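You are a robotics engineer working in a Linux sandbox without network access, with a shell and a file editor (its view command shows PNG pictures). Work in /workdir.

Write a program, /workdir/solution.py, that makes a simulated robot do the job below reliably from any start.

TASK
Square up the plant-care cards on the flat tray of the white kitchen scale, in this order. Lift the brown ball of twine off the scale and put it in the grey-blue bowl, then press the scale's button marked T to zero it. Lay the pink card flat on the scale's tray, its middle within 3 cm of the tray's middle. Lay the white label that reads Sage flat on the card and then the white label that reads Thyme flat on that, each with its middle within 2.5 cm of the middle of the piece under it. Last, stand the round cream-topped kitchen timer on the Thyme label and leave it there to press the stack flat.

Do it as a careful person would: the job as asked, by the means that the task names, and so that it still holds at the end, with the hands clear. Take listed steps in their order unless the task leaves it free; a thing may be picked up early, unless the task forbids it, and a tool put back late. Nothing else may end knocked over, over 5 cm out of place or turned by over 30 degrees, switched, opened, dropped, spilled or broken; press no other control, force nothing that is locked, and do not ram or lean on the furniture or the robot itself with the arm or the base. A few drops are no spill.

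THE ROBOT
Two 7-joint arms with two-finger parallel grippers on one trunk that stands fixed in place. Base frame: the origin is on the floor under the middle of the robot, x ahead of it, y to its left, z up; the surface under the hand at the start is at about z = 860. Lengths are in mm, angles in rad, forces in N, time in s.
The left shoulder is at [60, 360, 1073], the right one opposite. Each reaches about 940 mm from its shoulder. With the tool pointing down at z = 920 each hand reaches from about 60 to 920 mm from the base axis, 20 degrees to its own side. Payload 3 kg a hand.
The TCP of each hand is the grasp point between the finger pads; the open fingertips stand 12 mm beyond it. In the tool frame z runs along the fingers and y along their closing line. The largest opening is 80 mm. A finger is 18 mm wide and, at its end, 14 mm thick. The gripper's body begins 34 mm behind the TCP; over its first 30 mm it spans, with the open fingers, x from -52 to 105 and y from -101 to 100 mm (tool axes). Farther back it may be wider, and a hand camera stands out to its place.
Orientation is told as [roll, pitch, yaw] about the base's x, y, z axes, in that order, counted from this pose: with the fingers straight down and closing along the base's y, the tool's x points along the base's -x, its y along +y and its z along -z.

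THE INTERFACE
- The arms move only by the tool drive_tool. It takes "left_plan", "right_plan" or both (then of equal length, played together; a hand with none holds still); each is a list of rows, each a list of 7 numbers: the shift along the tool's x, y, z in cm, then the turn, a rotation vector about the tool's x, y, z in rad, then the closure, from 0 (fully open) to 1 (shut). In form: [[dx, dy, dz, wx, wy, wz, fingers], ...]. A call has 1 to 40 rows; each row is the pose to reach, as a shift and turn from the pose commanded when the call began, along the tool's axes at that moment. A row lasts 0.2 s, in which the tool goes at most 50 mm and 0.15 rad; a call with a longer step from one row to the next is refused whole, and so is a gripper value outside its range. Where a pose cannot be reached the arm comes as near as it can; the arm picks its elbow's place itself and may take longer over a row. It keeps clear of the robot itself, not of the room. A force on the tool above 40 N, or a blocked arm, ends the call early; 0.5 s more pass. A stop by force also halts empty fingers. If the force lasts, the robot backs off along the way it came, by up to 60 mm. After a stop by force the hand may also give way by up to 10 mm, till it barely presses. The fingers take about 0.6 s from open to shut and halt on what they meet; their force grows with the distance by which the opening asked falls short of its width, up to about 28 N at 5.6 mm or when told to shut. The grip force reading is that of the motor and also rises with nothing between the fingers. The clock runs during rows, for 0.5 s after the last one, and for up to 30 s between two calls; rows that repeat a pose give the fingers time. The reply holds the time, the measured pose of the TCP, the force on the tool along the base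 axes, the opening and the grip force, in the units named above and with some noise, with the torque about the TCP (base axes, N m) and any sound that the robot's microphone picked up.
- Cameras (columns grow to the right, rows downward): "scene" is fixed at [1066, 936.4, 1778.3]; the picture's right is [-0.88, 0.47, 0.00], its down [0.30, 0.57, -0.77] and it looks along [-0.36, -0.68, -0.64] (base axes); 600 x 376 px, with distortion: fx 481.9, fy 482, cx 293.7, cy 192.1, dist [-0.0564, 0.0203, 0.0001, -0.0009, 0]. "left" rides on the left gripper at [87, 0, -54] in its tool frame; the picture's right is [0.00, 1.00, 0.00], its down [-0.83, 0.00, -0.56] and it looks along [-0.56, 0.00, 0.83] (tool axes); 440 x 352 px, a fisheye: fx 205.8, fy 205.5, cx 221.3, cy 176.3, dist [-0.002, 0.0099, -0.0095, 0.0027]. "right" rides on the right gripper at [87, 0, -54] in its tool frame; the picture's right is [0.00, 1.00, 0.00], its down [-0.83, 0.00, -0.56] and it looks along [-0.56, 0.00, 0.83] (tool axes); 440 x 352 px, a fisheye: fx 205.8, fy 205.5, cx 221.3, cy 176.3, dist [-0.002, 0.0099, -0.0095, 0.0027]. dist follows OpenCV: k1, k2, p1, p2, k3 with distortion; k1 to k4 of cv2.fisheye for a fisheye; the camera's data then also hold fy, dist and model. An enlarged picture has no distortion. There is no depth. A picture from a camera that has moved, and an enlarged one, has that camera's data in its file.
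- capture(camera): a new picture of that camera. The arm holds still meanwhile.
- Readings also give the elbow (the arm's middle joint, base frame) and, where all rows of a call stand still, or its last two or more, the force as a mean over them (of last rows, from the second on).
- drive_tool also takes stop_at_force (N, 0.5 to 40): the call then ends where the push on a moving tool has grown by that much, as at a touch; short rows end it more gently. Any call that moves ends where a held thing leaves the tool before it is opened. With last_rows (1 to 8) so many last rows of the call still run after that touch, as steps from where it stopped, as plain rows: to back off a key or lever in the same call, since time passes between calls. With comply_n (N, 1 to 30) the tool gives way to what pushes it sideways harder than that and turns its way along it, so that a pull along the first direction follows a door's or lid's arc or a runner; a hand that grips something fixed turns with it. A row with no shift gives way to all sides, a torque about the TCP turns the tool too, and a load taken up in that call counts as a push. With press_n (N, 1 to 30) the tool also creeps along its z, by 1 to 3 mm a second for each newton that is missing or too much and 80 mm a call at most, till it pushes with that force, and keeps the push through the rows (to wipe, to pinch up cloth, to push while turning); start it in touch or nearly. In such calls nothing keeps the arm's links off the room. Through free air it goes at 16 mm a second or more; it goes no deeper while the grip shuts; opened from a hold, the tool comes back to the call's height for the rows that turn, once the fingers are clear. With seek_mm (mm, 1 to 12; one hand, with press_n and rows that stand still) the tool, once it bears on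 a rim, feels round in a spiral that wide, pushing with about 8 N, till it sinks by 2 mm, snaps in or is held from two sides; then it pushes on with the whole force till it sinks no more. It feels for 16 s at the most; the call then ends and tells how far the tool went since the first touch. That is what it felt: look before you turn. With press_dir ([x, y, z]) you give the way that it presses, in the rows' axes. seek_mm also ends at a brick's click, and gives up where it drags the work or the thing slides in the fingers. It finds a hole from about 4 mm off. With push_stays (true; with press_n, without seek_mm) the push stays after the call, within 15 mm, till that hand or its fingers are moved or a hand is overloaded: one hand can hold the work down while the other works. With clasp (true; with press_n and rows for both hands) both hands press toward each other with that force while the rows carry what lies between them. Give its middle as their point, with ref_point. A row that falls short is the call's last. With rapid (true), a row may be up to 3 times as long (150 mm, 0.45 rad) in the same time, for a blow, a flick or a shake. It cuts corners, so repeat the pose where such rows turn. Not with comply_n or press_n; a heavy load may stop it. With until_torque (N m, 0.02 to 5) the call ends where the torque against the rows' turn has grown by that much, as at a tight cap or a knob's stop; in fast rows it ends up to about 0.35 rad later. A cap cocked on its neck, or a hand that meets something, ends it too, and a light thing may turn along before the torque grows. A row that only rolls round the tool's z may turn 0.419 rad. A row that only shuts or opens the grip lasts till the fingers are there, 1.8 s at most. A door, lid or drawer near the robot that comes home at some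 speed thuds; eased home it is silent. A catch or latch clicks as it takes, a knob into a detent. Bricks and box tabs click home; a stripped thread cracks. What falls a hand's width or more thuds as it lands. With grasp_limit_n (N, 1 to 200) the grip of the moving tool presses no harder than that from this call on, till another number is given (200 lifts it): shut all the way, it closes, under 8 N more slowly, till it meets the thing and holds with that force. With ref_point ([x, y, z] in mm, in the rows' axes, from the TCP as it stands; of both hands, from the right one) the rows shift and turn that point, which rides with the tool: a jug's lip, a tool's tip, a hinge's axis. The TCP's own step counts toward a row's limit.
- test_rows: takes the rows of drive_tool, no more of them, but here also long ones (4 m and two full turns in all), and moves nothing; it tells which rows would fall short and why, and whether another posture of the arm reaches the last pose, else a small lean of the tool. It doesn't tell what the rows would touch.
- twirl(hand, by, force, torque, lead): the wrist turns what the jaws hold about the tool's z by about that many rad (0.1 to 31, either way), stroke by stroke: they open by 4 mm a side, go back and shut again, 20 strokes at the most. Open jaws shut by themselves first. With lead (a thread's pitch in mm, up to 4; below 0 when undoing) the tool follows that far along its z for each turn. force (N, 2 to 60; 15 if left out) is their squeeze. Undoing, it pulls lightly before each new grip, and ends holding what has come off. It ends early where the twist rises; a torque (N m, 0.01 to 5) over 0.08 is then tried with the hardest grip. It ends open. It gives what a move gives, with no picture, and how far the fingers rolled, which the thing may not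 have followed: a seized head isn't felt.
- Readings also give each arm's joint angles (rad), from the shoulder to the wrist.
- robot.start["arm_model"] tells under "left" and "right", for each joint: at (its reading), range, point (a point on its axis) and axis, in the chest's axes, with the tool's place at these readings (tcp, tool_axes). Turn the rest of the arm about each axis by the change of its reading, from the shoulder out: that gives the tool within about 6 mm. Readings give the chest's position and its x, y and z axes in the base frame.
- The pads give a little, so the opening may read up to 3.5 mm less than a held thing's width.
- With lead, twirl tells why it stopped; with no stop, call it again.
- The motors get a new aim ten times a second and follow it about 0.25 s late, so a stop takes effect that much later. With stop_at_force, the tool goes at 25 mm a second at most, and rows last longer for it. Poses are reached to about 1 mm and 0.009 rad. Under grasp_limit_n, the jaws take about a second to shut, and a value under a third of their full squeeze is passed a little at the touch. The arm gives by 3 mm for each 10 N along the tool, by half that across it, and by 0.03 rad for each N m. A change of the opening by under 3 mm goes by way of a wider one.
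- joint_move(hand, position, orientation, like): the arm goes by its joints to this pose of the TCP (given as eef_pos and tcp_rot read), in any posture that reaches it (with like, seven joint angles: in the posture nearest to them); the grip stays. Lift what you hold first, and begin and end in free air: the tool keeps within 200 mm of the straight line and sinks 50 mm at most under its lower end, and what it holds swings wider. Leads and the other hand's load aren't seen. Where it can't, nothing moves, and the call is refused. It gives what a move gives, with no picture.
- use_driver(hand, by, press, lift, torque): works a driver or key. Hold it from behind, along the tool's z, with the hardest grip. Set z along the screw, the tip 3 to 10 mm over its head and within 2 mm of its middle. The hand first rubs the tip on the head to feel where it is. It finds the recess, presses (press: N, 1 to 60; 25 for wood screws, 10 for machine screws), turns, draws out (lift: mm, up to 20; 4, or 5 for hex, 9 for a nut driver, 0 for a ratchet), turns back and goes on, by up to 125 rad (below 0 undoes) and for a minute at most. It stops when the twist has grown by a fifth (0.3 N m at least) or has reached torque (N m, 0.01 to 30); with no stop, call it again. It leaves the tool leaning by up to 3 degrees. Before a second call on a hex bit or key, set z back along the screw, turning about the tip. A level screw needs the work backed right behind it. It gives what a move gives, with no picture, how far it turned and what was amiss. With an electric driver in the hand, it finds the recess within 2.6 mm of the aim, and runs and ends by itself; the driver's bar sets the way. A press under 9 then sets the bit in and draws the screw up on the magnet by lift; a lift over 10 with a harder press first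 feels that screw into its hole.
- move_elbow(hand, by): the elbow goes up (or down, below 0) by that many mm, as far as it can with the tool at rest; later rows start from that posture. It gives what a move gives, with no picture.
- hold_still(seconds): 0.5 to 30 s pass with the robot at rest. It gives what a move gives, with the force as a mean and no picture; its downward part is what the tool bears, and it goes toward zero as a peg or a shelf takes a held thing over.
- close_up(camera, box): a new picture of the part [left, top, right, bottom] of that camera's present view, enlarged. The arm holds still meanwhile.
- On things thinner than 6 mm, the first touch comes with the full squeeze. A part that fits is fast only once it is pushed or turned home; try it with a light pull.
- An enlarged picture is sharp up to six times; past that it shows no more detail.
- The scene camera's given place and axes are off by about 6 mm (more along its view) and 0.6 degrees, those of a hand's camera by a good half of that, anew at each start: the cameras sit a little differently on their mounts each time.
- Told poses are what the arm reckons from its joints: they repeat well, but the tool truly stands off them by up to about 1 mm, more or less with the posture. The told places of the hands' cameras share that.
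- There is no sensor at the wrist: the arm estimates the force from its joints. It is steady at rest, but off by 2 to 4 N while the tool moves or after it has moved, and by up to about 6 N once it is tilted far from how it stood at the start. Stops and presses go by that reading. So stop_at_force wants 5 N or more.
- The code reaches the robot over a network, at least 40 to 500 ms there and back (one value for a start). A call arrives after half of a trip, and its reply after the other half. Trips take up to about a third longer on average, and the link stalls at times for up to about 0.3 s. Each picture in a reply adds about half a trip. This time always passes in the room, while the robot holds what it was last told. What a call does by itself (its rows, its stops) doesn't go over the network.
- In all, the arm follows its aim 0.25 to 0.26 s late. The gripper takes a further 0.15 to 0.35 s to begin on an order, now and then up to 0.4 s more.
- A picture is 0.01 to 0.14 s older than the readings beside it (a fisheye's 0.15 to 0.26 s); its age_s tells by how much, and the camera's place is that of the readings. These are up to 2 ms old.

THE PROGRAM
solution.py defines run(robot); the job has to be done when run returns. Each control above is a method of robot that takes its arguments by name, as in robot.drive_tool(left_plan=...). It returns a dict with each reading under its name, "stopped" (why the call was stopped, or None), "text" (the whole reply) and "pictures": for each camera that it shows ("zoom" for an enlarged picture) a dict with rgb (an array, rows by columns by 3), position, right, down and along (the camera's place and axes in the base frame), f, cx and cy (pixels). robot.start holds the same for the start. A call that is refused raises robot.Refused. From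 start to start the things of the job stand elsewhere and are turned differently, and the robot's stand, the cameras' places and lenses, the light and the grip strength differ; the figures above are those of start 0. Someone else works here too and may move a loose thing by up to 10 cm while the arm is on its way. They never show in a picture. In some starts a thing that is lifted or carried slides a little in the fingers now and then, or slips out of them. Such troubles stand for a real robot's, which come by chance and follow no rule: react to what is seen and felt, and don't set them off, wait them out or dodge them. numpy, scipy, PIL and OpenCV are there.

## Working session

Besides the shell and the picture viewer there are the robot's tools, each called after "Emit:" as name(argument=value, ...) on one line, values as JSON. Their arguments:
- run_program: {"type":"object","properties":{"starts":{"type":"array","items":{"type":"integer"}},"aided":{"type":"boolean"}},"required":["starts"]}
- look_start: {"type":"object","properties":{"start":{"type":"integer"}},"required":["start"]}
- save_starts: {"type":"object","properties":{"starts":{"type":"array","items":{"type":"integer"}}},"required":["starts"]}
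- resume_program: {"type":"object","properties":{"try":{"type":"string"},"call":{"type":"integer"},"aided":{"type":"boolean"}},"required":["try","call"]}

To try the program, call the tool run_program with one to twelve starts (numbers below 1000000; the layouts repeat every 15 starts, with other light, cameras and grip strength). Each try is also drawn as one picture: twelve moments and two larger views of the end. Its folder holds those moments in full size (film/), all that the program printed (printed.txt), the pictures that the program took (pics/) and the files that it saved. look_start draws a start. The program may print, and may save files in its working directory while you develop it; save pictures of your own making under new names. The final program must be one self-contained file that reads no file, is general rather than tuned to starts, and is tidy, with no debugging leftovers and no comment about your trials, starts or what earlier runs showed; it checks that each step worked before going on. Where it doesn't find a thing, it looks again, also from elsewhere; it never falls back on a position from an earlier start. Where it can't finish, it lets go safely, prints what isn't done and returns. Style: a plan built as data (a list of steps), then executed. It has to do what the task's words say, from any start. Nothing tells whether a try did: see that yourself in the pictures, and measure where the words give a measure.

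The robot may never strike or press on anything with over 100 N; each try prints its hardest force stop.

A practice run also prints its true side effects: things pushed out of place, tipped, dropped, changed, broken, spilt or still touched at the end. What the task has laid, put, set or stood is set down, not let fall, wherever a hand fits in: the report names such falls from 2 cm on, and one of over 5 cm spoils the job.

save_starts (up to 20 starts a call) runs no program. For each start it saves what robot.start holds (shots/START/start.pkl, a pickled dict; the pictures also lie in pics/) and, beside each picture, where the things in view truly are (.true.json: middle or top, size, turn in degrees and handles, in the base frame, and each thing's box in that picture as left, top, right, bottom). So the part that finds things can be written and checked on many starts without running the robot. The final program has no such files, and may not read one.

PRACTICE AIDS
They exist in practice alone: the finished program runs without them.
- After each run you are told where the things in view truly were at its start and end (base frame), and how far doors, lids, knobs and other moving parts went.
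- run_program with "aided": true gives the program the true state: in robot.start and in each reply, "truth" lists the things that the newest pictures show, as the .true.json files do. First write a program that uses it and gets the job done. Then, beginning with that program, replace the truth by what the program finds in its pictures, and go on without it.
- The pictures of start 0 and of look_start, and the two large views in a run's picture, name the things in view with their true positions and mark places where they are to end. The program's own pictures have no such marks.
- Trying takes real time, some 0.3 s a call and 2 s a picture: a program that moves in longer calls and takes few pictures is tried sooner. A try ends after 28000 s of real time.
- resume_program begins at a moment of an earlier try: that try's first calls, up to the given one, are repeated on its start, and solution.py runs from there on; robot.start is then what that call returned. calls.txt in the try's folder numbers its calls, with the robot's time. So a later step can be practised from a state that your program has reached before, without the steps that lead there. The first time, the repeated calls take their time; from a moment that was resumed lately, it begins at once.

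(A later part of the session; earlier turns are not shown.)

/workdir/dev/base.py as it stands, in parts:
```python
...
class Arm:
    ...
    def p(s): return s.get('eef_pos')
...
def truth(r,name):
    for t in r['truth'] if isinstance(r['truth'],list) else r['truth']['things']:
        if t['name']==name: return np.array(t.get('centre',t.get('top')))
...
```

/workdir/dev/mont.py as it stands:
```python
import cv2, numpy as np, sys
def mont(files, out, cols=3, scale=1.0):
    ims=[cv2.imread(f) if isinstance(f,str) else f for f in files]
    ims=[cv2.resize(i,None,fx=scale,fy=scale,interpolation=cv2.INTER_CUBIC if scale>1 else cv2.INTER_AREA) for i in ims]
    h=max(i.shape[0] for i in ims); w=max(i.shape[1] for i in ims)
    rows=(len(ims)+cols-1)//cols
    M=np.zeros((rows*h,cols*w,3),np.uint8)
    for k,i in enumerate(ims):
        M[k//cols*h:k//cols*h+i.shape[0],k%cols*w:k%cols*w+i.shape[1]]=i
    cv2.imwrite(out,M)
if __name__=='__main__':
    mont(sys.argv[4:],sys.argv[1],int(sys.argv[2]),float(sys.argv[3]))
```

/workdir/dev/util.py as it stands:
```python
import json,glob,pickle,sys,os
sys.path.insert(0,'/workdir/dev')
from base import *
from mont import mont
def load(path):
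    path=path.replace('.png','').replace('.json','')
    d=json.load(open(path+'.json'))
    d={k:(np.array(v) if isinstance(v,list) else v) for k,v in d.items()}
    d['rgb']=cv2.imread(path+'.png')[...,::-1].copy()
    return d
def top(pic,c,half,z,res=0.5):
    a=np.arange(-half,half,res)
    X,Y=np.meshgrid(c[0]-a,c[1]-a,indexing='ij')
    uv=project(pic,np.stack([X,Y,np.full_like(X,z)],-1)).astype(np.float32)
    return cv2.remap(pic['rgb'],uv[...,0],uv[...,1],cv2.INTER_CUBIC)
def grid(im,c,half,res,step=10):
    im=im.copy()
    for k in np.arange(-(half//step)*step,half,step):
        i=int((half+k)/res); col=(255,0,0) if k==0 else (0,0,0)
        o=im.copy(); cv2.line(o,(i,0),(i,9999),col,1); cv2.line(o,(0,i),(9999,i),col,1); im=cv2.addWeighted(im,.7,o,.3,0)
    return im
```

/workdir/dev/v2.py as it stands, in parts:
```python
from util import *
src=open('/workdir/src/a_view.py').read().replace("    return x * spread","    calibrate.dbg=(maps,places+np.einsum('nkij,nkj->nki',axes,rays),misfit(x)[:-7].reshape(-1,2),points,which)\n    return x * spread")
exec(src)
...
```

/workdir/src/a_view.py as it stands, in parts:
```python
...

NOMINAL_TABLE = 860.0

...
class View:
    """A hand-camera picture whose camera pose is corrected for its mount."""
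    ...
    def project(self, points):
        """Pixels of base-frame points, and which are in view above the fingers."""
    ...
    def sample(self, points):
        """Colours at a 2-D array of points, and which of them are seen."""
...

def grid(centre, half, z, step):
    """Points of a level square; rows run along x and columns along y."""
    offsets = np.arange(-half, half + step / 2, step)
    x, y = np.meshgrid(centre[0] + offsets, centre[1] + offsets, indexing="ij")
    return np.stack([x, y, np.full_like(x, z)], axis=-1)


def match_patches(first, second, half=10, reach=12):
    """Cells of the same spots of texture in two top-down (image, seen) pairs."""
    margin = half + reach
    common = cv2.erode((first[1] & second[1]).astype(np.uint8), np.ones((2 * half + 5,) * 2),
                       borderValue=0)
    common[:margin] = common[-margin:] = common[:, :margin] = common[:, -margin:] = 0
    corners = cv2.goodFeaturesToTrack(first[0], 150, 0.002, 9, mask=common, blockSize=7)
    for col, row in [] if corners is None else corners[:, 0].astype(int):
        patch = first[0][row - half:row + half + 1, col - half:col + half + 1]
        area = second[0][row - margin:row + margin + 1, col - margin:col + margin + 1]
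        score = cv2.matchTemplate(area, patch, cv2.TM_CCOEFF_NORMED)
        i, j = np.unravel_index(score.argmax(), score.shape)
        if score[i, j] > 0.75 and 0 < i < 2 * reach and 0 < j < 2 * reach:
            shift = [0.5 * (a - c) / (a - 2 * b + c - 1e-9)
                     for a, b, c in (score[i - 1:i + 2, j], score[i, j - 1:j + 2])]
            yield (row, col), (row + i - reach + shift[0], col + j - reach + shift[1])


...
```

View /workdir/dev/m1.png

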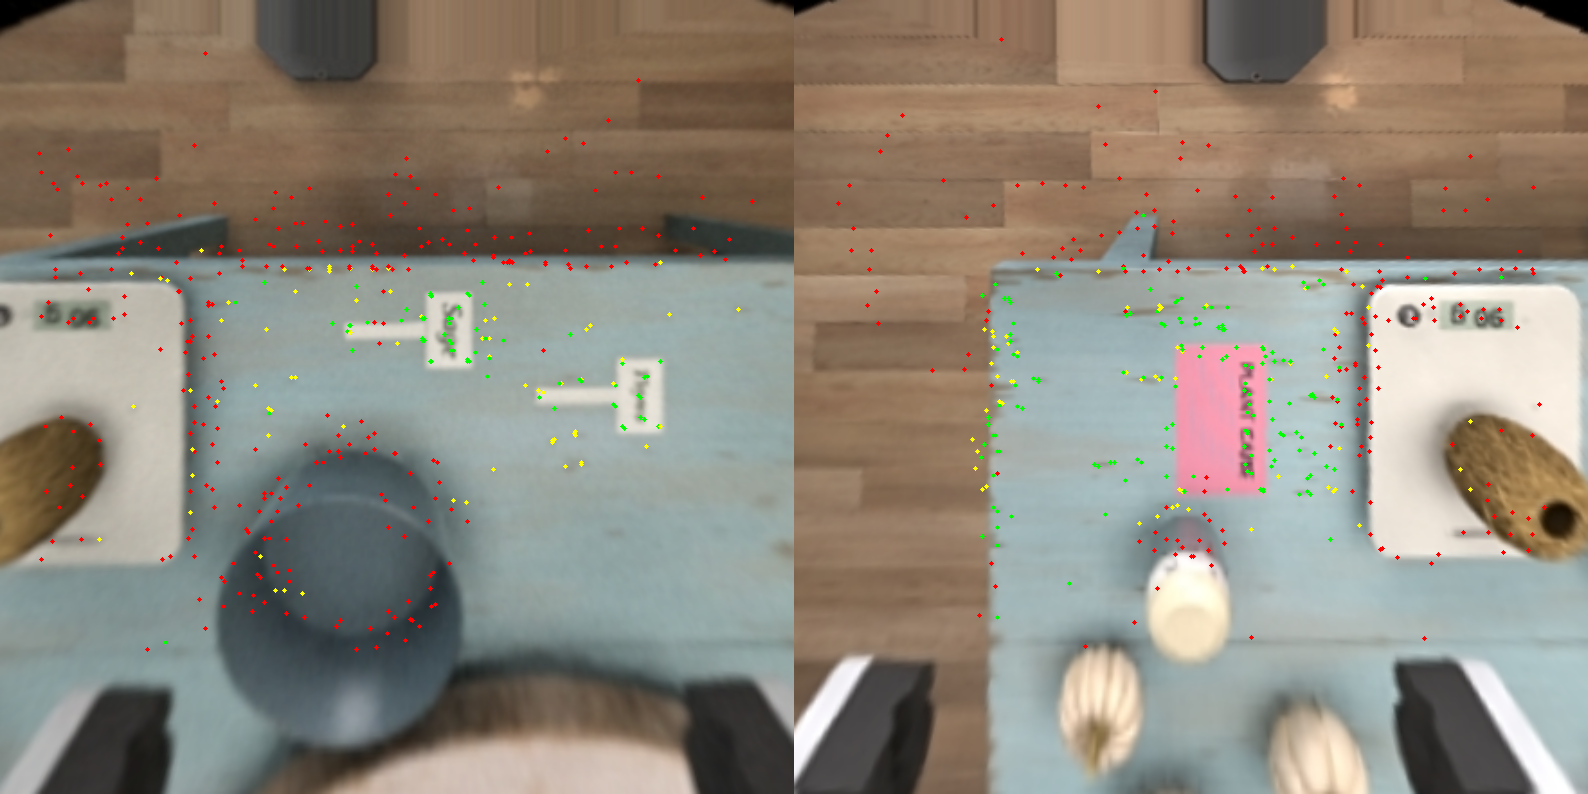

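```bash
cd /workdir; python3 - <<'E'
s=open('src/a_view.py').read()
s=s[:s.index('def match_patches')].replace("NOMINAL_TABLE = 860.0","TABLE = 860.0")
s+='''def track(first, second, row, col, half=10, reach=14):
    """The cell of the second top-down map that shows the first one's (row, col)."""
    margin = half + reach
    patch = first[row - half:row + half + 1, col - half:col + half + 1]
    area = second[row - margin:row + margin + 1, col - margin:col + margin + 1]
    score = cv2.matchTemplate(area, patch, cv2.TM_CCOEFF_NORMED)
    i, j = np.unravel_index(score.argmax(), score.shape)
    if score[i, j] < 0.7 or not (1 < i < 2 * reach - 1 and 1 < j < 2 * reach - 1):
        return None
    around = score[i - 2:i + 3, j - 2:j + 3].copy()
    around[1:4, 1:4] = -1
    if score[i, j] - around.max() < 0.025:
        return None
    shift = [0.5 * (a - c) / (a - 2 * b + c - 1e-9)
             for a, b, c in (score[i - 1:i + 2, j], score[i, j - 1:j + 2])]
    return row + i - reach + shift[0], col + j - reach + shift[1]


def calibrate(pictures, centre):
    """The mount error of a hand camera that makes its views of the table agree."""
    step = 1.5
    points = grid(centre, 330, TABLE, step)
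    views = [View(picture) for picture in pictures]
    maps, usable = [], []
    for view in views:
        colours, seen = view.sample(points)
        light = np.log(colours.sum(axis=-1) + 30)
        maps.append(cv2.GaussianBlur(light, (0, 0), 0.8) - cv2.GaussianBlur(light, (0, 0), 4))
        seen = cv2.erode(seen.astype(np.uint8), np.ones((21, 21)))
        usable.append(np.pad(seen[25:-25, 25:-25], 25))
    rays, used = [], []
    for home in range(len(views)):
        corners = cv2.goodFeaturesToTrack(maps[home], 200, 0.002, 8, mask=usable[home], blockSize=7)
        for col, row in [] if corners is None else corners[:, 0].astype(int):
            cells = [track(maps[home], other, row, col) if seen[row, col] else None
                     for other, seen in zip(maps, usable)]
            if sum(cell is not None for cell in cells) >= 3:
                used.append([cell is not None for cell in cells])
                spots = [points[0, 0] + step * np.r_[cell or (row, col), 0] for cell in cells]
                rays.append([(spot - v.position) @ v.axes for spot, v in zip(spots, views)])
    if len(rays) < 15:
        return None
    rays, used = np.array(rays), np.array(used)
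    share = (used / used.sum(axis=1, keepdims=True))[..., None]
    axes = np.array([view.axes for view in views])
    places = np.array([view.position for view in views])
    spread = np.array([4, 4, 5, 0.006, 0.006, 0.006])

    def centred(values):
        return (values - (values * share).sum(axis=1, keepdims=True)) * used[..., None]

    def misfit(x):
        shift, turn = np.split(x * spread, 2)
        origins = places + axes @ shift
        along = np.einsum("kij,nkj->nki", axes @ Rotation.from_rotvec(turn).as_matrix(), rays)
        slope = along[..., :2] / along[..., 2:]
        apart = centred(origins[:, :2] + slope * (TABLE + 1 - origins[:, 2:]))
        slope = centred(slope)
        height = -(apart * slope).sum(axis=(1, 2)) / (slope ** 2).sum(axis=(1, 2))
        left_over = (apart + slope * height[:, None, None])[used]
        return np.r_[left_over.ravel(), 0.15 * height, 0.5 * x]

    x = np.zeros(6)
    for tolerance in (2.0, 0.7, 0.3):
        x = least_squares(misfit, x, loss="cauchy", f_scale=tolerance).x
    return x * spread
'''
open('src/a_view.py','w').write(s)
E
cat > src/b_find.py <<'E'


# ---------------------------------------------------------------- the things

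CARD_LENGTH, CARD_WIDTH, CARD_THICK = 127.0, 76.0, 1.0
LABEL_LENGTH, LABEL_THICK, HEAD_WIDTH, HEAD_DEPTH, STEM_WIDTH = 105.0, 2.0, 62.0, 38.0, 12.0
SCALE_LENGTH, SCALE_WIDTH, SCALE_HEIGHT = 220.0, 170.0, 18.0
TRAY_MIDDLE, BUTTON = (18.0, 0.0), (-86.0, -55.0)
BALL_RADIUS, BOWL_RADIUS, BOWL_HEIGHT = 36.0, 84.0, 61.0
TIMER_RADIUS, TIMER_HEIGHT = 31.0, 57.0
TRAY = TABLE + SCALE_HEIGHT


def turned(vectors, angle):
    c, s = np.cos(angle), np.sin(angle)
    return np.asarray(vectors, float) @ np.array([[c, s], [-s, c]])


def wrap(angle, period=2 * np.pi):
    return (angle + period / 2) % period - period / 2


@dataclass
class Pose:
    """Where a thing is: its middle, its heading and the height that it rests on."""
    xy: np.ndarray
    yaw: float = 0.0
    base: float = TABLE
    score: float = 0.0

    def to_base(self, local):
        return self.xy + turned(local, self.yaw)

    def to_local(self, xy):
        return turned(np.asarray(xy) - self.xy, -self.yaw)


def polygon(corners, spacing=2.5):
    """Points along a counter-clockwise polygon and their outward normals."""
    points, normals = [], []
    for a, b in zip(np.array(corners), np.roll(corners, -1, axis=0)):
        length = np.linalg.norm(b - a)
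        count = max(1, round(length / spacing))
        points += [a + (b - a) * (k + 0.5) / count for k in range(count)]
        normals += [turned(b - a, -np.pi / 2) / length] * count
    return np.array(points), np.array(normals)


def rectangle(length, width, cut=0.0):
    x, y = length / 2, width / 2
    corners = [(x, cut - y), (x, y - cut), (x - cut, y), (cut - x, y),
               (-x, y - cut), (-x, cut - y), (cut - x, -y), (x - cut, -y)]
    return polygon(corners if cut else corners[::2])


def circle(radius, count=90):
    angles = np.arange(count) * 2 * np.pi / count
    normals = np.c_[np.cos(angles), np.sin(angles)]
    return radius * normals, normals


def tee():
    """A plant label, with its head toward +x."""
    end, head, stem = LABEL_LENGTH / 2, HEAD_WIDTH / 2, STEM_WIDTH / 2
    neck = end - HEAD_DEPTH
    return polygon([(end, -head), (end, head), (neck, head), (neck, stem),
                    (-end, stem), (-end, -stem), (neck, -stem), (neck, -head)])


@dataclass
class Shape:
    """An outline, some way above the thing's foot, across which a colour measure drops."""
    outline: tuple
    height: float
    tone: tuple
    contrast: float
    period: float = 0.0
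    sphere: bool = False

    @property
    def radius(self):
        return np.linalg.norm(self.outline[0], axis=1).max()

    def measure(self, colours):
        return np.log(colours + 12) @ np.array(self.tone, np.float32)

    def rim(self, xy, yaw, base, view):
        """The outline's points and normals in the base frame, as this view sees them."""
        points, normals = (np.c_[turned(v, yaw), np.zeros(len(v))] for v in self.outline)
        middle = np.r_[xy, base + self.height]
        if self.sphere:
            sight = view.position - middle
            tilt = Rotation.align_vectors([sight], [[0, 0, 1]])[0]
            swell = 1 / np.sqrt(1 - min(0.5, self.radius ** 2 / (sight @ sight)))
            points, normals = tilt.apply(points) * swell, tilt.apply(normals)
        return middle + points, normals


SHAPES = {
    "scale": Shape(rectangle(SCALE_LENGTH - 2, SCALE_WIDTH - 2, 9), SCALE_HEIGHT, (1, 0, 0), 0.05, np.pi),
    "button": Shape(circle(9.0, 40), 3.0, (-1, 0, 0), 0.1),
    "card": Shape(rectangle(CARD_LENGTH, CARD_WIDTH), CARD_THICK, (1, -1, 0), 0.08, np.pi),
    "label": Shape(tee(), LABEL_THICK, (0.3, 0.7, 0), 0.04, 2 * np.pi),
    "ball": Shape(circle(BALL_RADIUS), BALL_RADIUS, (0.6, 0, -1), 0.06, sphere=True),
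    "bowl": Shape(circle(BOWL_RADIUS, 160), BOWL_HEIGHT, (0, -1, 0), 0.04),
    "timer": Shape(circle(TIMER_RADIUS - 2), TIMER_HEIGHT - 8, (1, 0, -0.7), 0.04),
}


def search(view, shape, base, centre, half, count=4):
    """The places in a square where the picture's edges best follow the shape's outline."""
    step = 2.0
    points = grid(centre, half + shape.radius + 6, base + shape.height, step)
    colours, seen = view.sample(points)
    slopes = np.gradient(cv2.GaussianBlur(shape.measure(colours), (0, 0), 1.2))
    slopes = slopes / (np.hypot(*slopes) + shape.contrast / 2) * seen
    size = int(shape.radius / step) + 2
    best, heading = np.full(seen.shape, -1.0), np.zeros(seen.shape)
    for yaw in np.arange(0, max(shape.period, 1e-6), 4.0 / shape.radius):
        cells = np.rint(turned(shape.outline[0], yaw) / step).astype(int) + size
        kernel = np.zeros((2 * size + 1, 2 * size + 1, 2), np.float32)
        np.add.at(kernel, tuple(cells.T), -turned(shape.outline[1], yaw) / len(cells))
        score = sum(cv2.filter2D(slopes[k].astype(np.float32), -1, kernel[..., k].copy(),
                                 borderType=cv2.BORDER_CONSTANT) for k in (0, 1))
        heading[score > best] = yaw
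        best = np.maximum(best, score)
    best[np.abs(points[..., :2] - centre).max(axis=-1) > half] = -1
    poses = []
    for _ in range(count):
        cell = np.unravel_index(best.argmax(), best.shape)
        if best[cell] < 0.15:
            break
        poses.append(Pose(points[cell][:2].copy(), heading[cell], base, best[cell]))
        best[np.linalg.norm(points - points[cell], axis=-1) < 0.5 * shape.radius] = -1
    return poses


def refine(view, shape, pose):
    """Fits the outline to the picture's edges; the score is the share of it that fits."""
    xy, yaw = pose.xy.copy(), pose.yaw
    for reach in (8.0, 5.0, 3.0):
        points, normals = shape.rim(xy, yaw, pose.base, view)
        offsets = np.arange(-reach - 1, reach + 1.01, 0.25)
        colours, seen = view.sample(points[:, None] + offsets[:, None] * normals[:, None])
        profile = cv2.GaussianBlur(shape.measure(colours), (9, 1), 2.0)
        drop = profile[:, :-8] - profile[:, 8:]
        offset = offsets[4:-4][drop.argmax(axis=1)]
        edged = seen.all(axis=1) & (drop.max(axis=1) > shape.contrast)
        if edged.sum() < 8:
            return Pose(xy, yaw, pose.base, 0.0)
        arms = points[:, :2] - xy
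        last = (arms[:, 0] * normals[:, 1] - arms[:, 1] * normals[:, 0]) / shape.radius
        model = np.c_[normals[:, :2], last if shape.period else np.ones(len(last))]
        fit = least_squares(lambda x: np.r_[(model @ x - offset)[edged], 0.1 * x], np.zeros(3),
                            loss="cauchy", f_scale=reach / 5).x
        xy += fit[:2]
        yaw += fit[2] / shape.radius * bool(shape.period)
    slack = 1.8 if shape.period else 2.8
    refine.grow = fit[2]
    return Pose(xy, yaw, pose.base, np.mean(edged & (np.abs(model @ fit - offset) < slack)))


def patch(view, pose, xs, ys, height):
    """Colours on a grid in the thing's own frame."""
    spots = pose.to_base(np.stack(np.meshgrid(xs, ys, indexing="ij"), axis=-1))
    return view.sample(np.dstack([spots, np.full(spots.shape[:2], pose.base + height)]))
E
cat > dev/lib.py <<'E'
from util import *
from dataclasses import dataclass
import time
for f in ('a_view','b_find'): exec(open(f'/workdir/src/{f}.py').read())
np.set_printoptions(precision=1,suppress=True,linewidth=220)
E
cat > dev/v3.py <<'E'
from lib import *
M={}
for d in sorted(glob.glob('/workdir/runs/009_*')):
    T={t['name']:t for t in json.load(open(d+'/truth.json'))}
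    for h,s in (('left',1),('right',-1)):
        pics=[load(f) for f in sorted(glob.glob(d+f'/pics/*_{h}.png'))[1:6]]
        M[d,h]=calibrate(pics,(680,s*240))
    zs=sorted(glob.glob(d+'/pics/*_zoom.png')); out=[]
    for z,(h,n,k,b) in zip(zs,[('left','thyme plant label','label',860),('left','sage plant label','label',860),('left','soaking bowl','bowl',860),('left','ball of twine','ball',878),('right','kitchen scale','scale',860),('right','index card','card',860),('right','kitchen timer','timer',860)]):
        v=View(load(z),M[d,h]); c=np.array(T[n]['centre'][:2])
        P=[refine(v,SHAPES[k],p) for p in search(v,SHAPES[k],b,c+[5,5],30,1)]
        out.append(f"{k} {P[0].xy-c} {P[0].score:.2f} "+(f"{np.degrees(wrap(P[0].yaw,np.pi/2)):.1f}" if SHAPES[k].period else f'g{refine.grow:.1f}') if P else k+' none')
    print(d[-2:],' | '.join(out))
pickle.dump(M,open('/workdir/dev/mounts.pkl','wb'))
E
cd dev; python3 v3.py
```

```text
15 label [0.9 1.5] 1.00 0.0 | label [0.7 1.4] 1.00 -0.1 | bowl [1.8 1.3] 0.81 g-0.3 | ball [5.5 1.1] 0.79 g2.2 | scale [1.1 0.5] 0.97 -0.2 | card [1.3 0.7] 1.00 -0.2 | timer [4.3 0.4] 0.49 g2.8
16 label [-0.1  0.7] 1.00 -0.1 | label [-0.   0.4] 1.00 0.1 | bowl [1.4 0.6] 0.84 g-0.1 | ball [6.1 0.8] 0.82 g2.4 | scale [-0.5  1.6] 0.96 0.1 | card [0.4 1.6] 1.00 0.1 | timer [3.2 1.5] 0.50 g2.8
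17 label [0.7 0.7] 1.00 -0.3 | label [0.2 0.6] 1.00 0.0 | bowl [2.1 0.8] 0.89 g0.1 | ball [5.8 0.2] 0.89 g2.4 | scale [ 0.7 -0.1] 0.96 -0.0 | card [ 1.1 -0.3] 1.00 -0.1 | timer [ 4.  -0.2] 0.50 g2.9
18 label [-1.1  0. ] 1.00 -0.1 | label [-0.9  0.4] 1.00 -0.1 | bowl [0.5 0.7] 0.88 g-0.2 | ball [4.2 0.6] 0.79 g2.2 | scale [-1.1 -0.6] 0.94 0.1 | card [-0.7 -0.5] 1.00 -0.0 | timer [ 1.9 -0.6] 0.51 g2.8
19 label [1.1 0.5] 1.00 -0.1 | label [0.9 0.4] 1.00 -0.1 | bowl [2.8 0.9] 0.87 g0.4 | ball [15.5  0.8] 0.68 g-0.3 | scale [-0.8  1. ] 0.95 0.2 | card [-0.5  1.2] 1.00 0.1 | timer [2.6 1.2] 0.53 g2.8
20 label [-0.7  0.2] 1.00 -0.1 | label [-0.7  0.3] 1.00 -0.1 | bowl [ 0.5 -0.1] 0.99 g-0.3 | ball [5.1 0.5] 0.81 g2.3 | scale [-0.7 -0.7] 0.95 -0.1 | card [-0.5 -0.5] 1.00 -0.1 | timer [-6.3 -0.4] 0.60 g2.3
21 label [ 0.3 -0. ] 1.00 -0.1 | label [0.1 0.3] 1.00 -0.1 | bowl [1.8 0.5] 0.88 g0.1 | ball [14.5  1.3] 0.68 g0.7 | scale [0.1 1. ] 0.94 0.1 | card [0.4 1.4] 1.00 0.1 | timer [-8.7  1.8] 0.53 g-0.1
22 label [-0.1 -0.3] 1.00 -0.1 | label [ 0.1 -0.4] 1.00 -0.2 | bowl [1.3 0.1] 0.91 g-0.3 | ball [ 6.3 -0.2] 0.81 g2.3 | scale [-1.2 -0.7] 0.95 0.0 | card [-0.4 -0.5] 1.00 0.0 | timer [-10.8  -0.2] 0.53 g-0.5
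```

```bash
cd /workdir; python3 - <<'E'
s=open('src/b_find.py').read()
a=s.index('@dataclass\nclass Shape'); b=s.index('def search')
s=s[:a]+'''@dataclass
class Shape:
    """An outline, some way above the thing's foot, across which a colour measure drops.

    A tall round thing has layers, (height, radius) pairs; its outline is their silhouette.
    """
    outline: tuple
    height: float
    tone: tuple
    contrast: float
    period: float = 0.0
    layers: tuple = ()

    @property
    def radius(self):
        return np.linalg.norm(self.outline[0], axis=1).max()

    def measure(self, colours):
        return np.log(colours + 12) @ np.array(self.tone, np.float32)

    def rim(self, pose, view):
        """Level offsets of the outline from the thing's middle, and its normals."""
        points, normals = (turned(v, pose.yaw) for v in self.outline)
        if self.layers:
            heights, radii = np.array(self.layers).T
            above = view.position[2] - pose.base
            scale = (above - self.height) / (above - heights)
            middles = np.outer(scale - 1, pose.xy - view.position[:2])
            outermost = (normals @ middles.T + scale * radii).argmax(axis=1)
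            points = middles[outermost] + (scale * radii)[outermost, None] * normals
        return points, normals


BALL_LAYERS = ((1, 20), (5, 26), (12, 31), (22, 35), (35, 36.5), (48, 35), (58, 31), (65, 26), (70, 20))
DIAL_LAYERS = ((35, 31), (48, 31), (54, 29), (57, 25))
SHAPES = {
    "scale": Shape(rectangle(SCALE_LENGTH - 2, SCALE_WIDTH - 2, 9), SCALE_HEIGHT, (1, 0, 0), 0.05, np.pi),
    "button": Shape(circle(9.0, 40), 3.0, (-1, 0, 0), 0.1),
    "card": Shape(rectangle(CARD_LENGTH, CARD_WIDTH), CARD_THICK, (1, -1, 0), 0.08, np.pi),
    "label": Shape(tee(), LABEL_THICK, (0.3, 0.7, 0), 0.04, 2 * np.pi),
    "ball": Shape(circle(BALL_RADIUS), BALL_RADIUS, (0.6, 0, -1), 0.06, layers=BALL_LAYERS),
    "bowl": Shape(circle(BOWL_RADIUS, 160), BOWL_HEIGHT, (0, -1, 0), 0.04),
    "timer": Shape(circle(TIMER_RADIUS), TIMER_HEIGHT - 12, (1, 0, -0.4), 0.05, layers=DIAL_LAYERS),
}


'''+s[b:]
s=s.replace('''    size = int(shape.radius / step) + 2
''','''    size = int(1.5 * shape.radius / step if shape.layers else shape.radius / step) + 2
''').replace('''        cells = np.rint(turned(shape.outline[0], yaw) / step).astype(int) + size
''','''        offsets, normals = shape.rim(Pose(np.array(centre), yaw, base), view)
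        cells = np.rint(offsets / step).astype(int).clip(-size, size) + size
''').replace("-turned(shape.outline[1], yaw) / len(cells)","-normals / len(cells)")
a=s.index('def refine'); b=s.index('def patch')
s=s[:a]+'''def refine(view, shape, pose):
    """Fits the outline to the picture's edges; the score is the share of it that fits."""
    pose = Pose(pose.xy.copy(), pose.yaw, pose.base)
    for reach in (8.0, 5.0, 3.0):
        arms, normals = shape.rim(pose, view)
        offsets = np.arange(-reach - 1, reach + 1.01, 0.25)
        spots = pose.xy + arms[:, None] + offsets[:, None] * normals[:, None]
        colours, seen = view.sample(level(spots, pose.base + shape.height))
        profile = cv2.GaussianBlur(shape.measure(colours), (9, 1), 2.0)
        drop = profile[:, :-8] - profile[:, 8:]
        offset = offsets[4:-4][drop.argmax(axis=1)]
        edged = seen.all(axis=1) & (drop.max(axis=1) > shape.contrast)
        if edged.sum() < 8:
            return pose
        spin = (arms[:, 0] * normals[:, 1] - arms[:, 1] * normals[:, 0]) / shape.radius
        model = np.c_[normals, spin if shape.period else np.ones(len(spin))]
        fit = least_squares(lambda x: np.r_[(model @ x - offset)[edged], 0.1 * x], np.zeros(3),
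                            loss="cauchy", f_scale=reach / 5).x
        pose.xy += fit[:2]
        pose.yaw += fit[2] / shape.radius * bool(shape.period)
    refine.grow = fit[2]
    pose.score = np.mean(edged & (np.abs(model @ fit - offset) < 2.0))
    return pose


def patch(view, pose, xs, ys, height):
    """Colours on a grid in the thing's own frame."""
    spots = pose.to_base(np.stack(np.meshgrid(xs, ys, indexing="ij"), axis=-1))
    return view.sample(level(spots, pose.base + height))
'''
open('src/b_find.py','w').write(s)
s=open('src/a_view.py').read()
s=s.replace('''def grid(''','''def level(xy, z):
    xy = np.asarray(xy, float)
    return np.concatenate([xy, np.full(xy.shape[:-1] + (1,), z)], axis=-1)


def grid(''').replace('''    x, y = np.meshgrid(centre[0] + offsets, centre[1] + offsets, indexing="ij")
    return np.stack([x, y, np.full_like(x, z)], axis=-1)''','''    return level(np.stack(np.meshgrid(offsets, offsets, indexing="ij"), axis=-1) + centre, z)''')
open('src/a_view.py','w').write(s)
E
cat > dev/v4.py <<'E'
from lib import *
M=pickle.load(open('/workdir/dev/mounts.pkl','rb'))
ims=[]
def draw(v,sh,p):
    im=v.rgb.astype(np.uint8)[...,::-1].copy()
    uv,_=v.project(level(p.xy+sh.rim(p,v)[0],p.base+sh.height))
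    for u in uv: cv2.circle(im,tuple(np.rint(u).astype(int).tolist()),1,(0,0,255),-1)
    return im
for d in ['/workdir/runs/009_start17','/workdir/runs/009_start22']:
    T={t['name']:t for t in json.load(open(d+'/truth.json'))}
    zs=sorted(glob.glob(d+'/pics/*_zoom.png'))
    for i,h,n,k,b in [(3,'left','ball of twine','ball',878),(6,'right','kitchen timer','timer',860)]:
        v=View(load(zs[i]),M[d,h]); ims.append(draw(v,SHAPES[k],Pose(np.array(T[n]['centre'][:2]),0,b)))
v=View(load('/workdir/runs/003_start0/pics/005_zoom')); v.project0=v.project
ims.append(draw(v,SHAPES['ball'],Pose(np.array([710.,-60]),0,878)));ims.append(draw(v,SHAPES['timer'],Pose(np.array([809.,-301]),0,860)))
mont(ims,'m1.png',3,1)
E
cd dev; python3 v4.py; python3 v3.py | sed 's/.*| ball/ball/; s/| scale.*| timer/timer/'
```

```text
ball [3.5 1.2] 0.94 g2.3 timer [3.2 0.5] 0.99 g1.2
ball [3.1 0.6] 0.93 g2.4 timer [2.1 1.5] 0.89 g1.0
ball [3.  0.2] 0.94 g2.3 timer [ 2.5 -0.2] 0.89 g1.1
ball [2.1 0.6] 0.90 g2.1 timer [ 0.8 -0.6] 0.86 g1.0
ball [4.4 0.3] 0.88 g2.3 timer [1.3 1.2] 0.93 g1.1
ball [2.1 0.6] 0.86 g2.2 timer [ 1.1 -0.7] 0.96 g1.1
ball [4.1 0.5] 0.81 g2.5 timer [2.  1.6] 0.89 g0.9
ball [ 3.2 -0.2] 0.84 g2.2 timer [ 0.9 -0.3] 0.71 g0.9
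```

View /workdir/dev/m1.png

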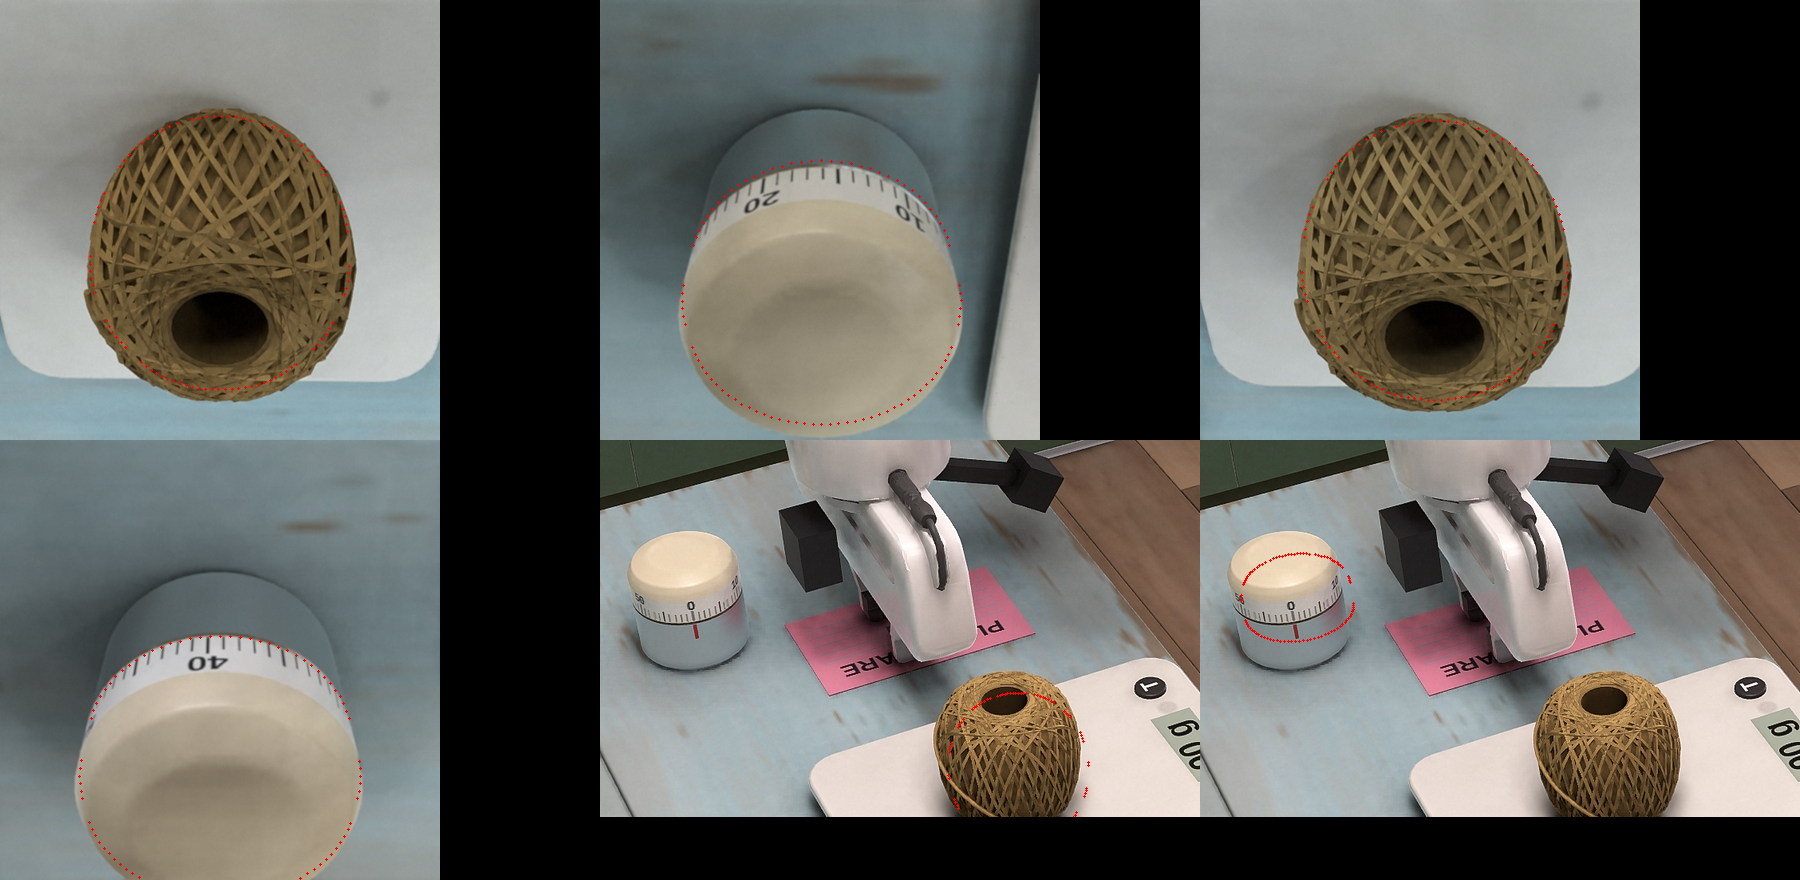

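```bash
cd /workdir; python3 - <<'E'
s=open('src/b_find.py').read()
s=s.replace("((1, 20), (5, 26), (12, 31), (22, 35), (35, 36.5), (48, 35), (58, 31), (65, 26), (70, 20))","((1, 21), (5, 27), (12, 33), (24, 36), (36, 37), (50, 36.5), (60, 34), (67, 30), (71, 24))")
s=s.replace("((35, 31), (48, 31), (54, 29), (57, 25))","((35, 31), (52, 31), (58, 29), (61, 24))").replace("TIMER_RADIUS, TIMER_HEIGHT = 31.0, 57.0","TIMER_RADIUS, TIMER_HEIGHT = 31.0, 62.0").replace("BALL_RADIUS, BOWL_RADIUS, BOWL_HEIGHT = 36.0","BALL_RADIUS, BOWL_RADIUS, BOWL_HEIGHT = 37.0")
open('src/b_find.py','w').write(s)
E
cd dev; python3 v3.py | sed 's/.*| ball/ball/; s/| scale.*| timer/timer/'
cat > v5.py <<'E'
from lib import *
M=pickle.load(open('/workdir/dev/mounts.pkl','rb'))
ims=[]
for d in sorted(glob.glob('/workdir/runs/009_*')):
    T={t['name']:t for t in json.load(open(d+'/truth.json'))}
    zs=sorted(glob.glob(d+'/pics/*_zoom.png'))
    for i,n in enumerate(['thyme plant label','sage plant label']):
        v=View(load(zs[i]),M[d,'left']); sh=SHAPES['label']; c=np.array(T[n]['centre'][:2])
        p=refine(v,sh,search(v,sh,860,c,30,1)[0])
        im,_=patch(v,p,np.arange(50,17,-.25),np.arange(28,-28,-.25),2)
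        ims.append(im.astype(np.uint8)[...,::-1])
mont(ims,'m1.png',8,.9)
E
python3 v5.py
```

```text
ball [-0.4  1.2] 0.88 g-0.8 timer [0.6 0.6] 0.89 g-0.3
ball [-0.9  0.6] 0.90 g-0.7 timer [-0.5  1.6] 0.84 g-0.4
ball [-1.   0.3] 0.98 g-0.7 timer [ 0.3 -0.2] 0.86 g-0.4
ball [-2.1  0.5] 0.86 g-0.9 timer [-1.5 -0.7] 0.81 g-0.5
ball [0.2 0.3] 1.00 g-0.5 timer [-1.   1.1] 0.86 g-0.4
ball [-2.1  0.5] 0.86 g-1.0 timer [-1.5 -0.6] 0.89 g-0.4
ball [-0.1  0.5] 0.86 g-0.4 timer [-0.5  1.6] 0.86 g-0.5
ball [-1.  -0.4] 0.84 g-0.9 timer [-1.2 -0.3] 0.69 g-0.5
```

View /workdir/dev/m1.png

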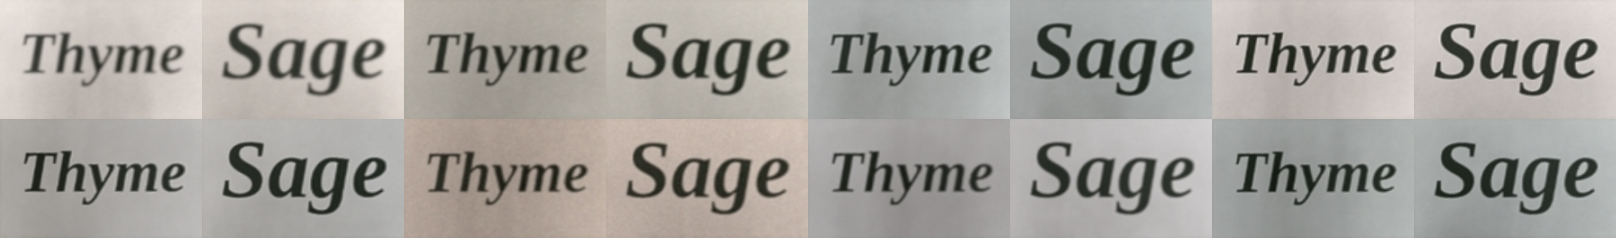

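```bash
cd /workdir; cat > dev/v6.py <<'E'
from lib import *
M=pickle.load(open('/workdir/dev/mounts.pkl','rb'))
acc={0:[],1:[]}
for d in sorted(glob.glob('/workdir/runs/009_*')):
    T={t['name']:t for t in json.load(open(d+'/truth.json'))}
    zs=sorted(glob.glob(d+'/pics/*_zoom.png'))
    for i,n in enumerate(['thyme plant label','sage plant label']):
        v=View(load(zs[i]),M[d,'left']); sh=SHAPES['label']; c=np.array(T[n]['centre'][:2])
        p=refine(v,sh,search(v,sh,860,c,30,1)[0])
        im,_=patch(v,p,np.arange(44.5,23.5,-.25),np.arange(24,-24,-.25),2)
        g=im.sum(-1); g=1-g/np.percentile(g,80); acc[i].append(g/g.max())
for i in (1,0):
    a=cv2.resize(np.mean(acc[i],0),(48,14),interpolation=cv2.INTER_AREA)
    for r in a: print('        "'+''.join('#' if x>.4 else '.' for x in r)+'",')
    print()
E
python3 - <<'E'
s=open('src/b_find.py').read()
s+='''

def looks_right(name, view, pose):
    """Tells a thing from others of its outline by the colours inside it."""
    shape = SHAPES[name]
    span = np.linspace(-0.4, 0.4, 25) * shape.radius
    height = shape.layers[-1][0] if name == "timer" else shape.height
    colours, seen = patch(view, pose, span, span, height)
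    if seen.mean() < 0.5:
        return False
    red, green, blue = np.log(np.median(colours[seen], axis=0) + 5)
    light = colours[seen].sum(axis=-1)
    looks_right.info = np.array([red - green, red - blue, np.percentile(light, 2) / np.median(light), np.median(light) / np.median(view.rgb.sum(-1))])
    return True


def spot(view, name, base, centre, half, least):
    """All poses in a square at which this view shows the thing, the best first."""
    shape = SHAPES[name]
    tiles = int(np.ceil(half / 90)) if shape.layers else 1
    middles = grid(centre, half - half / tiles, 0, 2 * half / tiles)[..., :2].reshape(-1, 2)
    rough = [pose for middle in middles for pose in search(view, shape, base, middle, half / tiles)]
    rough.sort(key=lambda pose: -pose.score)
    poses = sorted((refine(view, shape, pose) for pose in rough[:10]), key=lambda pose: -pose.score)
    found = []
    for pose in poses:
        distinct = all(np.linalg.norm(pose.xy - other.xy) > 0.5 * shape.radius for other in found)
        if pose.score >= least and distinct and looks_right(name, view, pose):
            pose.info = looks_right.info
            found.append(pose)
    return found
'''
open('src/b_find.py','w').write(s)
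E
cat > dev/v7.py <<'E'
from lib import *
np.set_printoptions(precision=2)
M=pickle.load(open('/workdir/dev/mounts.pkl','rb'))
N={'scale':['kitchen scale'],'card':['index card'],'label':['sage plant label','thyme plant label'],'ball':['ball of twine'],'bowl':['soaking bowl'],'timer':['kitchen timer']}
R={k:([],[],[]) for k in N}
for d in sorted(glob.glob('/workdir/runs/009_*')):
    T={t['name']:t for t in json.load(open(d+'/truth.json'))}
    for h,s,names in (('left',1,['label','bowl','ball']),('right',-1,['scale','card','ball','timer'])):
        for vi,f in enumerate(sorted(glob.glob(d+f'/pics/*_{h}.png'))[1:6]):
            if vi not in (0,4): continue
            v=View(load(f),M[d,h])
            for k in names:
                t=time.process_time(); P=spot(v,k,878 if k=='ball' else 860,(720,s*220),330,.3); t=time.process_time()-t
                hit=0
                for p in P:
                    e=min(np.linalg.norm(p.xy-T[n]['centre'][:2]) for n in N[k])
                    R[k][0 if e<8 else 1].append([p.score,*p.info,e,t]); hit+=e<8
                if hit<len(N[k]): R[k][2].append((d[-2:],h[0],vi))
for k,(a,b,m) in R.items():
    a=np.array(a); print(k,len(a),'true min',a.min(0),'max',a.max(0),'miss',m)
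    for r in sorted(b,reverse=True)[:5]: print('      false',np.array(r))
E
cd dev; python3 v6.py; python3 v7.py
```

```text
        "................................................",
        ".....####.###...................................",
        "....##.....##...................................",
        "...####.........................................",
        "....#####........###.####...###..###....###.###.",
        ".....######.....##....###..###...###...###..###.",
        ".......#####...###...###...##....###..###..###..",
        ".........####..##....###..###....###..#####.....",
        "..#.......###.###....###..###...###...###.......",
        "..##.....###...###..####..####..###...###.......",
        "..########......####.###...####.###....#####....",
        "................................###.............",
        ".........................##....###..............",
        "..........................#######...............",

        "................................................",
        "................................................",
        ".............##.................................",
        "...#..###.##.##.................................",
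        "......##.....##.................................",
        "......##.....######..##...#..#######.##...##.##.",
        ".....###....###..##..###..#..##..##..##..##..##.",
        ".....##.....##...##...##.#..###..##..##..##.....",
        ".....##.....##...##...###...##..###..##..##.....",
        "....####....##..###....#....##..##..###...###...",
        "......................#.........................",
        "...................#.#..........................",
        "................................................",
        "................................................",

scale 16 true min [0.46 0.02 0.04 0.29 1.13 1.45 1.82] max [0.87 0.08 0.14 0.5  1.74 4.73 2.03] miss []
      false [  0.48   0.22   0.44   0.81   0.84 491.59   1.92]
      false [  0.48   0.21   0.44   0.82   0.76 493.78   1.9 ]
      false [  0.48   0.21   0.43   0.85   0.98 488.99   2.03]
      false [  0.47   0.24   0.53   0.82   0.92 471.03   1.83]
      false [  0.47   0.2    0.42   0.83   0.86 472.25   1.94]
card 16 true min [0.78 0.4  0.24 0.47 0.98 0.72 1.32] max [1.   0.49 0.37 0.7  1.65 2.54 1.47] miss []
      false [ 0.46  0.44  0.28  0.48  0.98 38.05  1.41]
      false [ 0.46  0.47  0.35  0.61  1.19 38.95  1.32]
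      false [ 0.45  0.41  0.29  0.64  1.46 38.9   1.33]
      false [ 0.44  0.45  0.32  0.66  1.09 38.39  1.37]
      false [ 0.44  0.44  0.28  0.56  0.97 40.08  1.33]
label 30 true min [ 0.48 -0.15 -0.18  0.85  1.09  0.31  1.67] max [1.   0.01 0.06 0.95 1.49 2.33 1.88] miss [('15', 'l', 0), ('20', 'l', 4)]
      false [  0.55  -0.03  -0.01   0.42   0.9  152.72   1.73]
      false [ 0.55 -0.07 -0.08  0.96  1.12 67.57  1.88]
      false [ 0.54 -0.02  0.01  0.94  1.11 42.81  1.75]
      false [ 0.54 -0.06 -0.05  0.94  1.04 66.49  1.88]
      false [ 0.54 -0.06 -0.03  0.95  1.16 66.57  1.79]
ball 32 true min [0.82 0.17 0.61 0.7  0.5  0.94 0.16] max [1.   0.29 0.82 0.87 0.9  3.92 0.23] miss []
      false [  0.37   0.44   0.28   0.46   1.04 238.99   0.2 ]
      false [  0.37   0.43   0.27   0.62   1.26 217.91   0.19]
      false [  0.37   0.43   0.29   0.94   1.22 217.5    0.23]
      false [  0.36   0.45   0.27   0.52   1.   186.52   0.21]
      false [  0.36   0.45   0.32   0.94   1.1  267.8    0.19]
bowl 14 true min [ 0.42 -0.19 -0.28  0.57  0.49  0.42  0.13] max [ 0.97 -0.08 -0.1   0.73  0.78  2.26  0.15] miss [('16', 'l', 4), ('17', 'l', 4)]
      false [  0.36  -0.07  -0.06   0.49   1.26 270.55   0.17]
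      false [  0.35   0.1    0.18   0.3    1.2  202.71   0.14]
      false [  0.34  -0.07  -0.07   0.4    1.38 262.72   0.15]
      false [  0.34  -0.13  -0.17   0.5    1.21 264.5    0.14]
      false [ 0.34 -0.18 -0.25  0.87  0.83 43.66  0.14]
timer 12 true min [0.58 0.04 0.16 0.95 1.36 0.29 0.19] max [1.   0.1  0.27 0.99 2.06 2.25 0.23] miss [('15', 'r', 4), ('16', 'r', 4), ('18', 'r', 4), ('22', 'r', 4)]
      false [  0.58   0.44   0.31   0.95   1.18 164.17   0.21]
      false [  0.58   0.34   0.98   0.36   0.15 187.29   0.21]
      false [  0.56   0.41   1.17   0.33   0.12 275.21   0.21]
      false [  0.54   0.45   0.27   0.96   1.01 130.22   0.21]
      false [  0.54   0.42   0.28   0.96   1.32 131.74   0.21]
```

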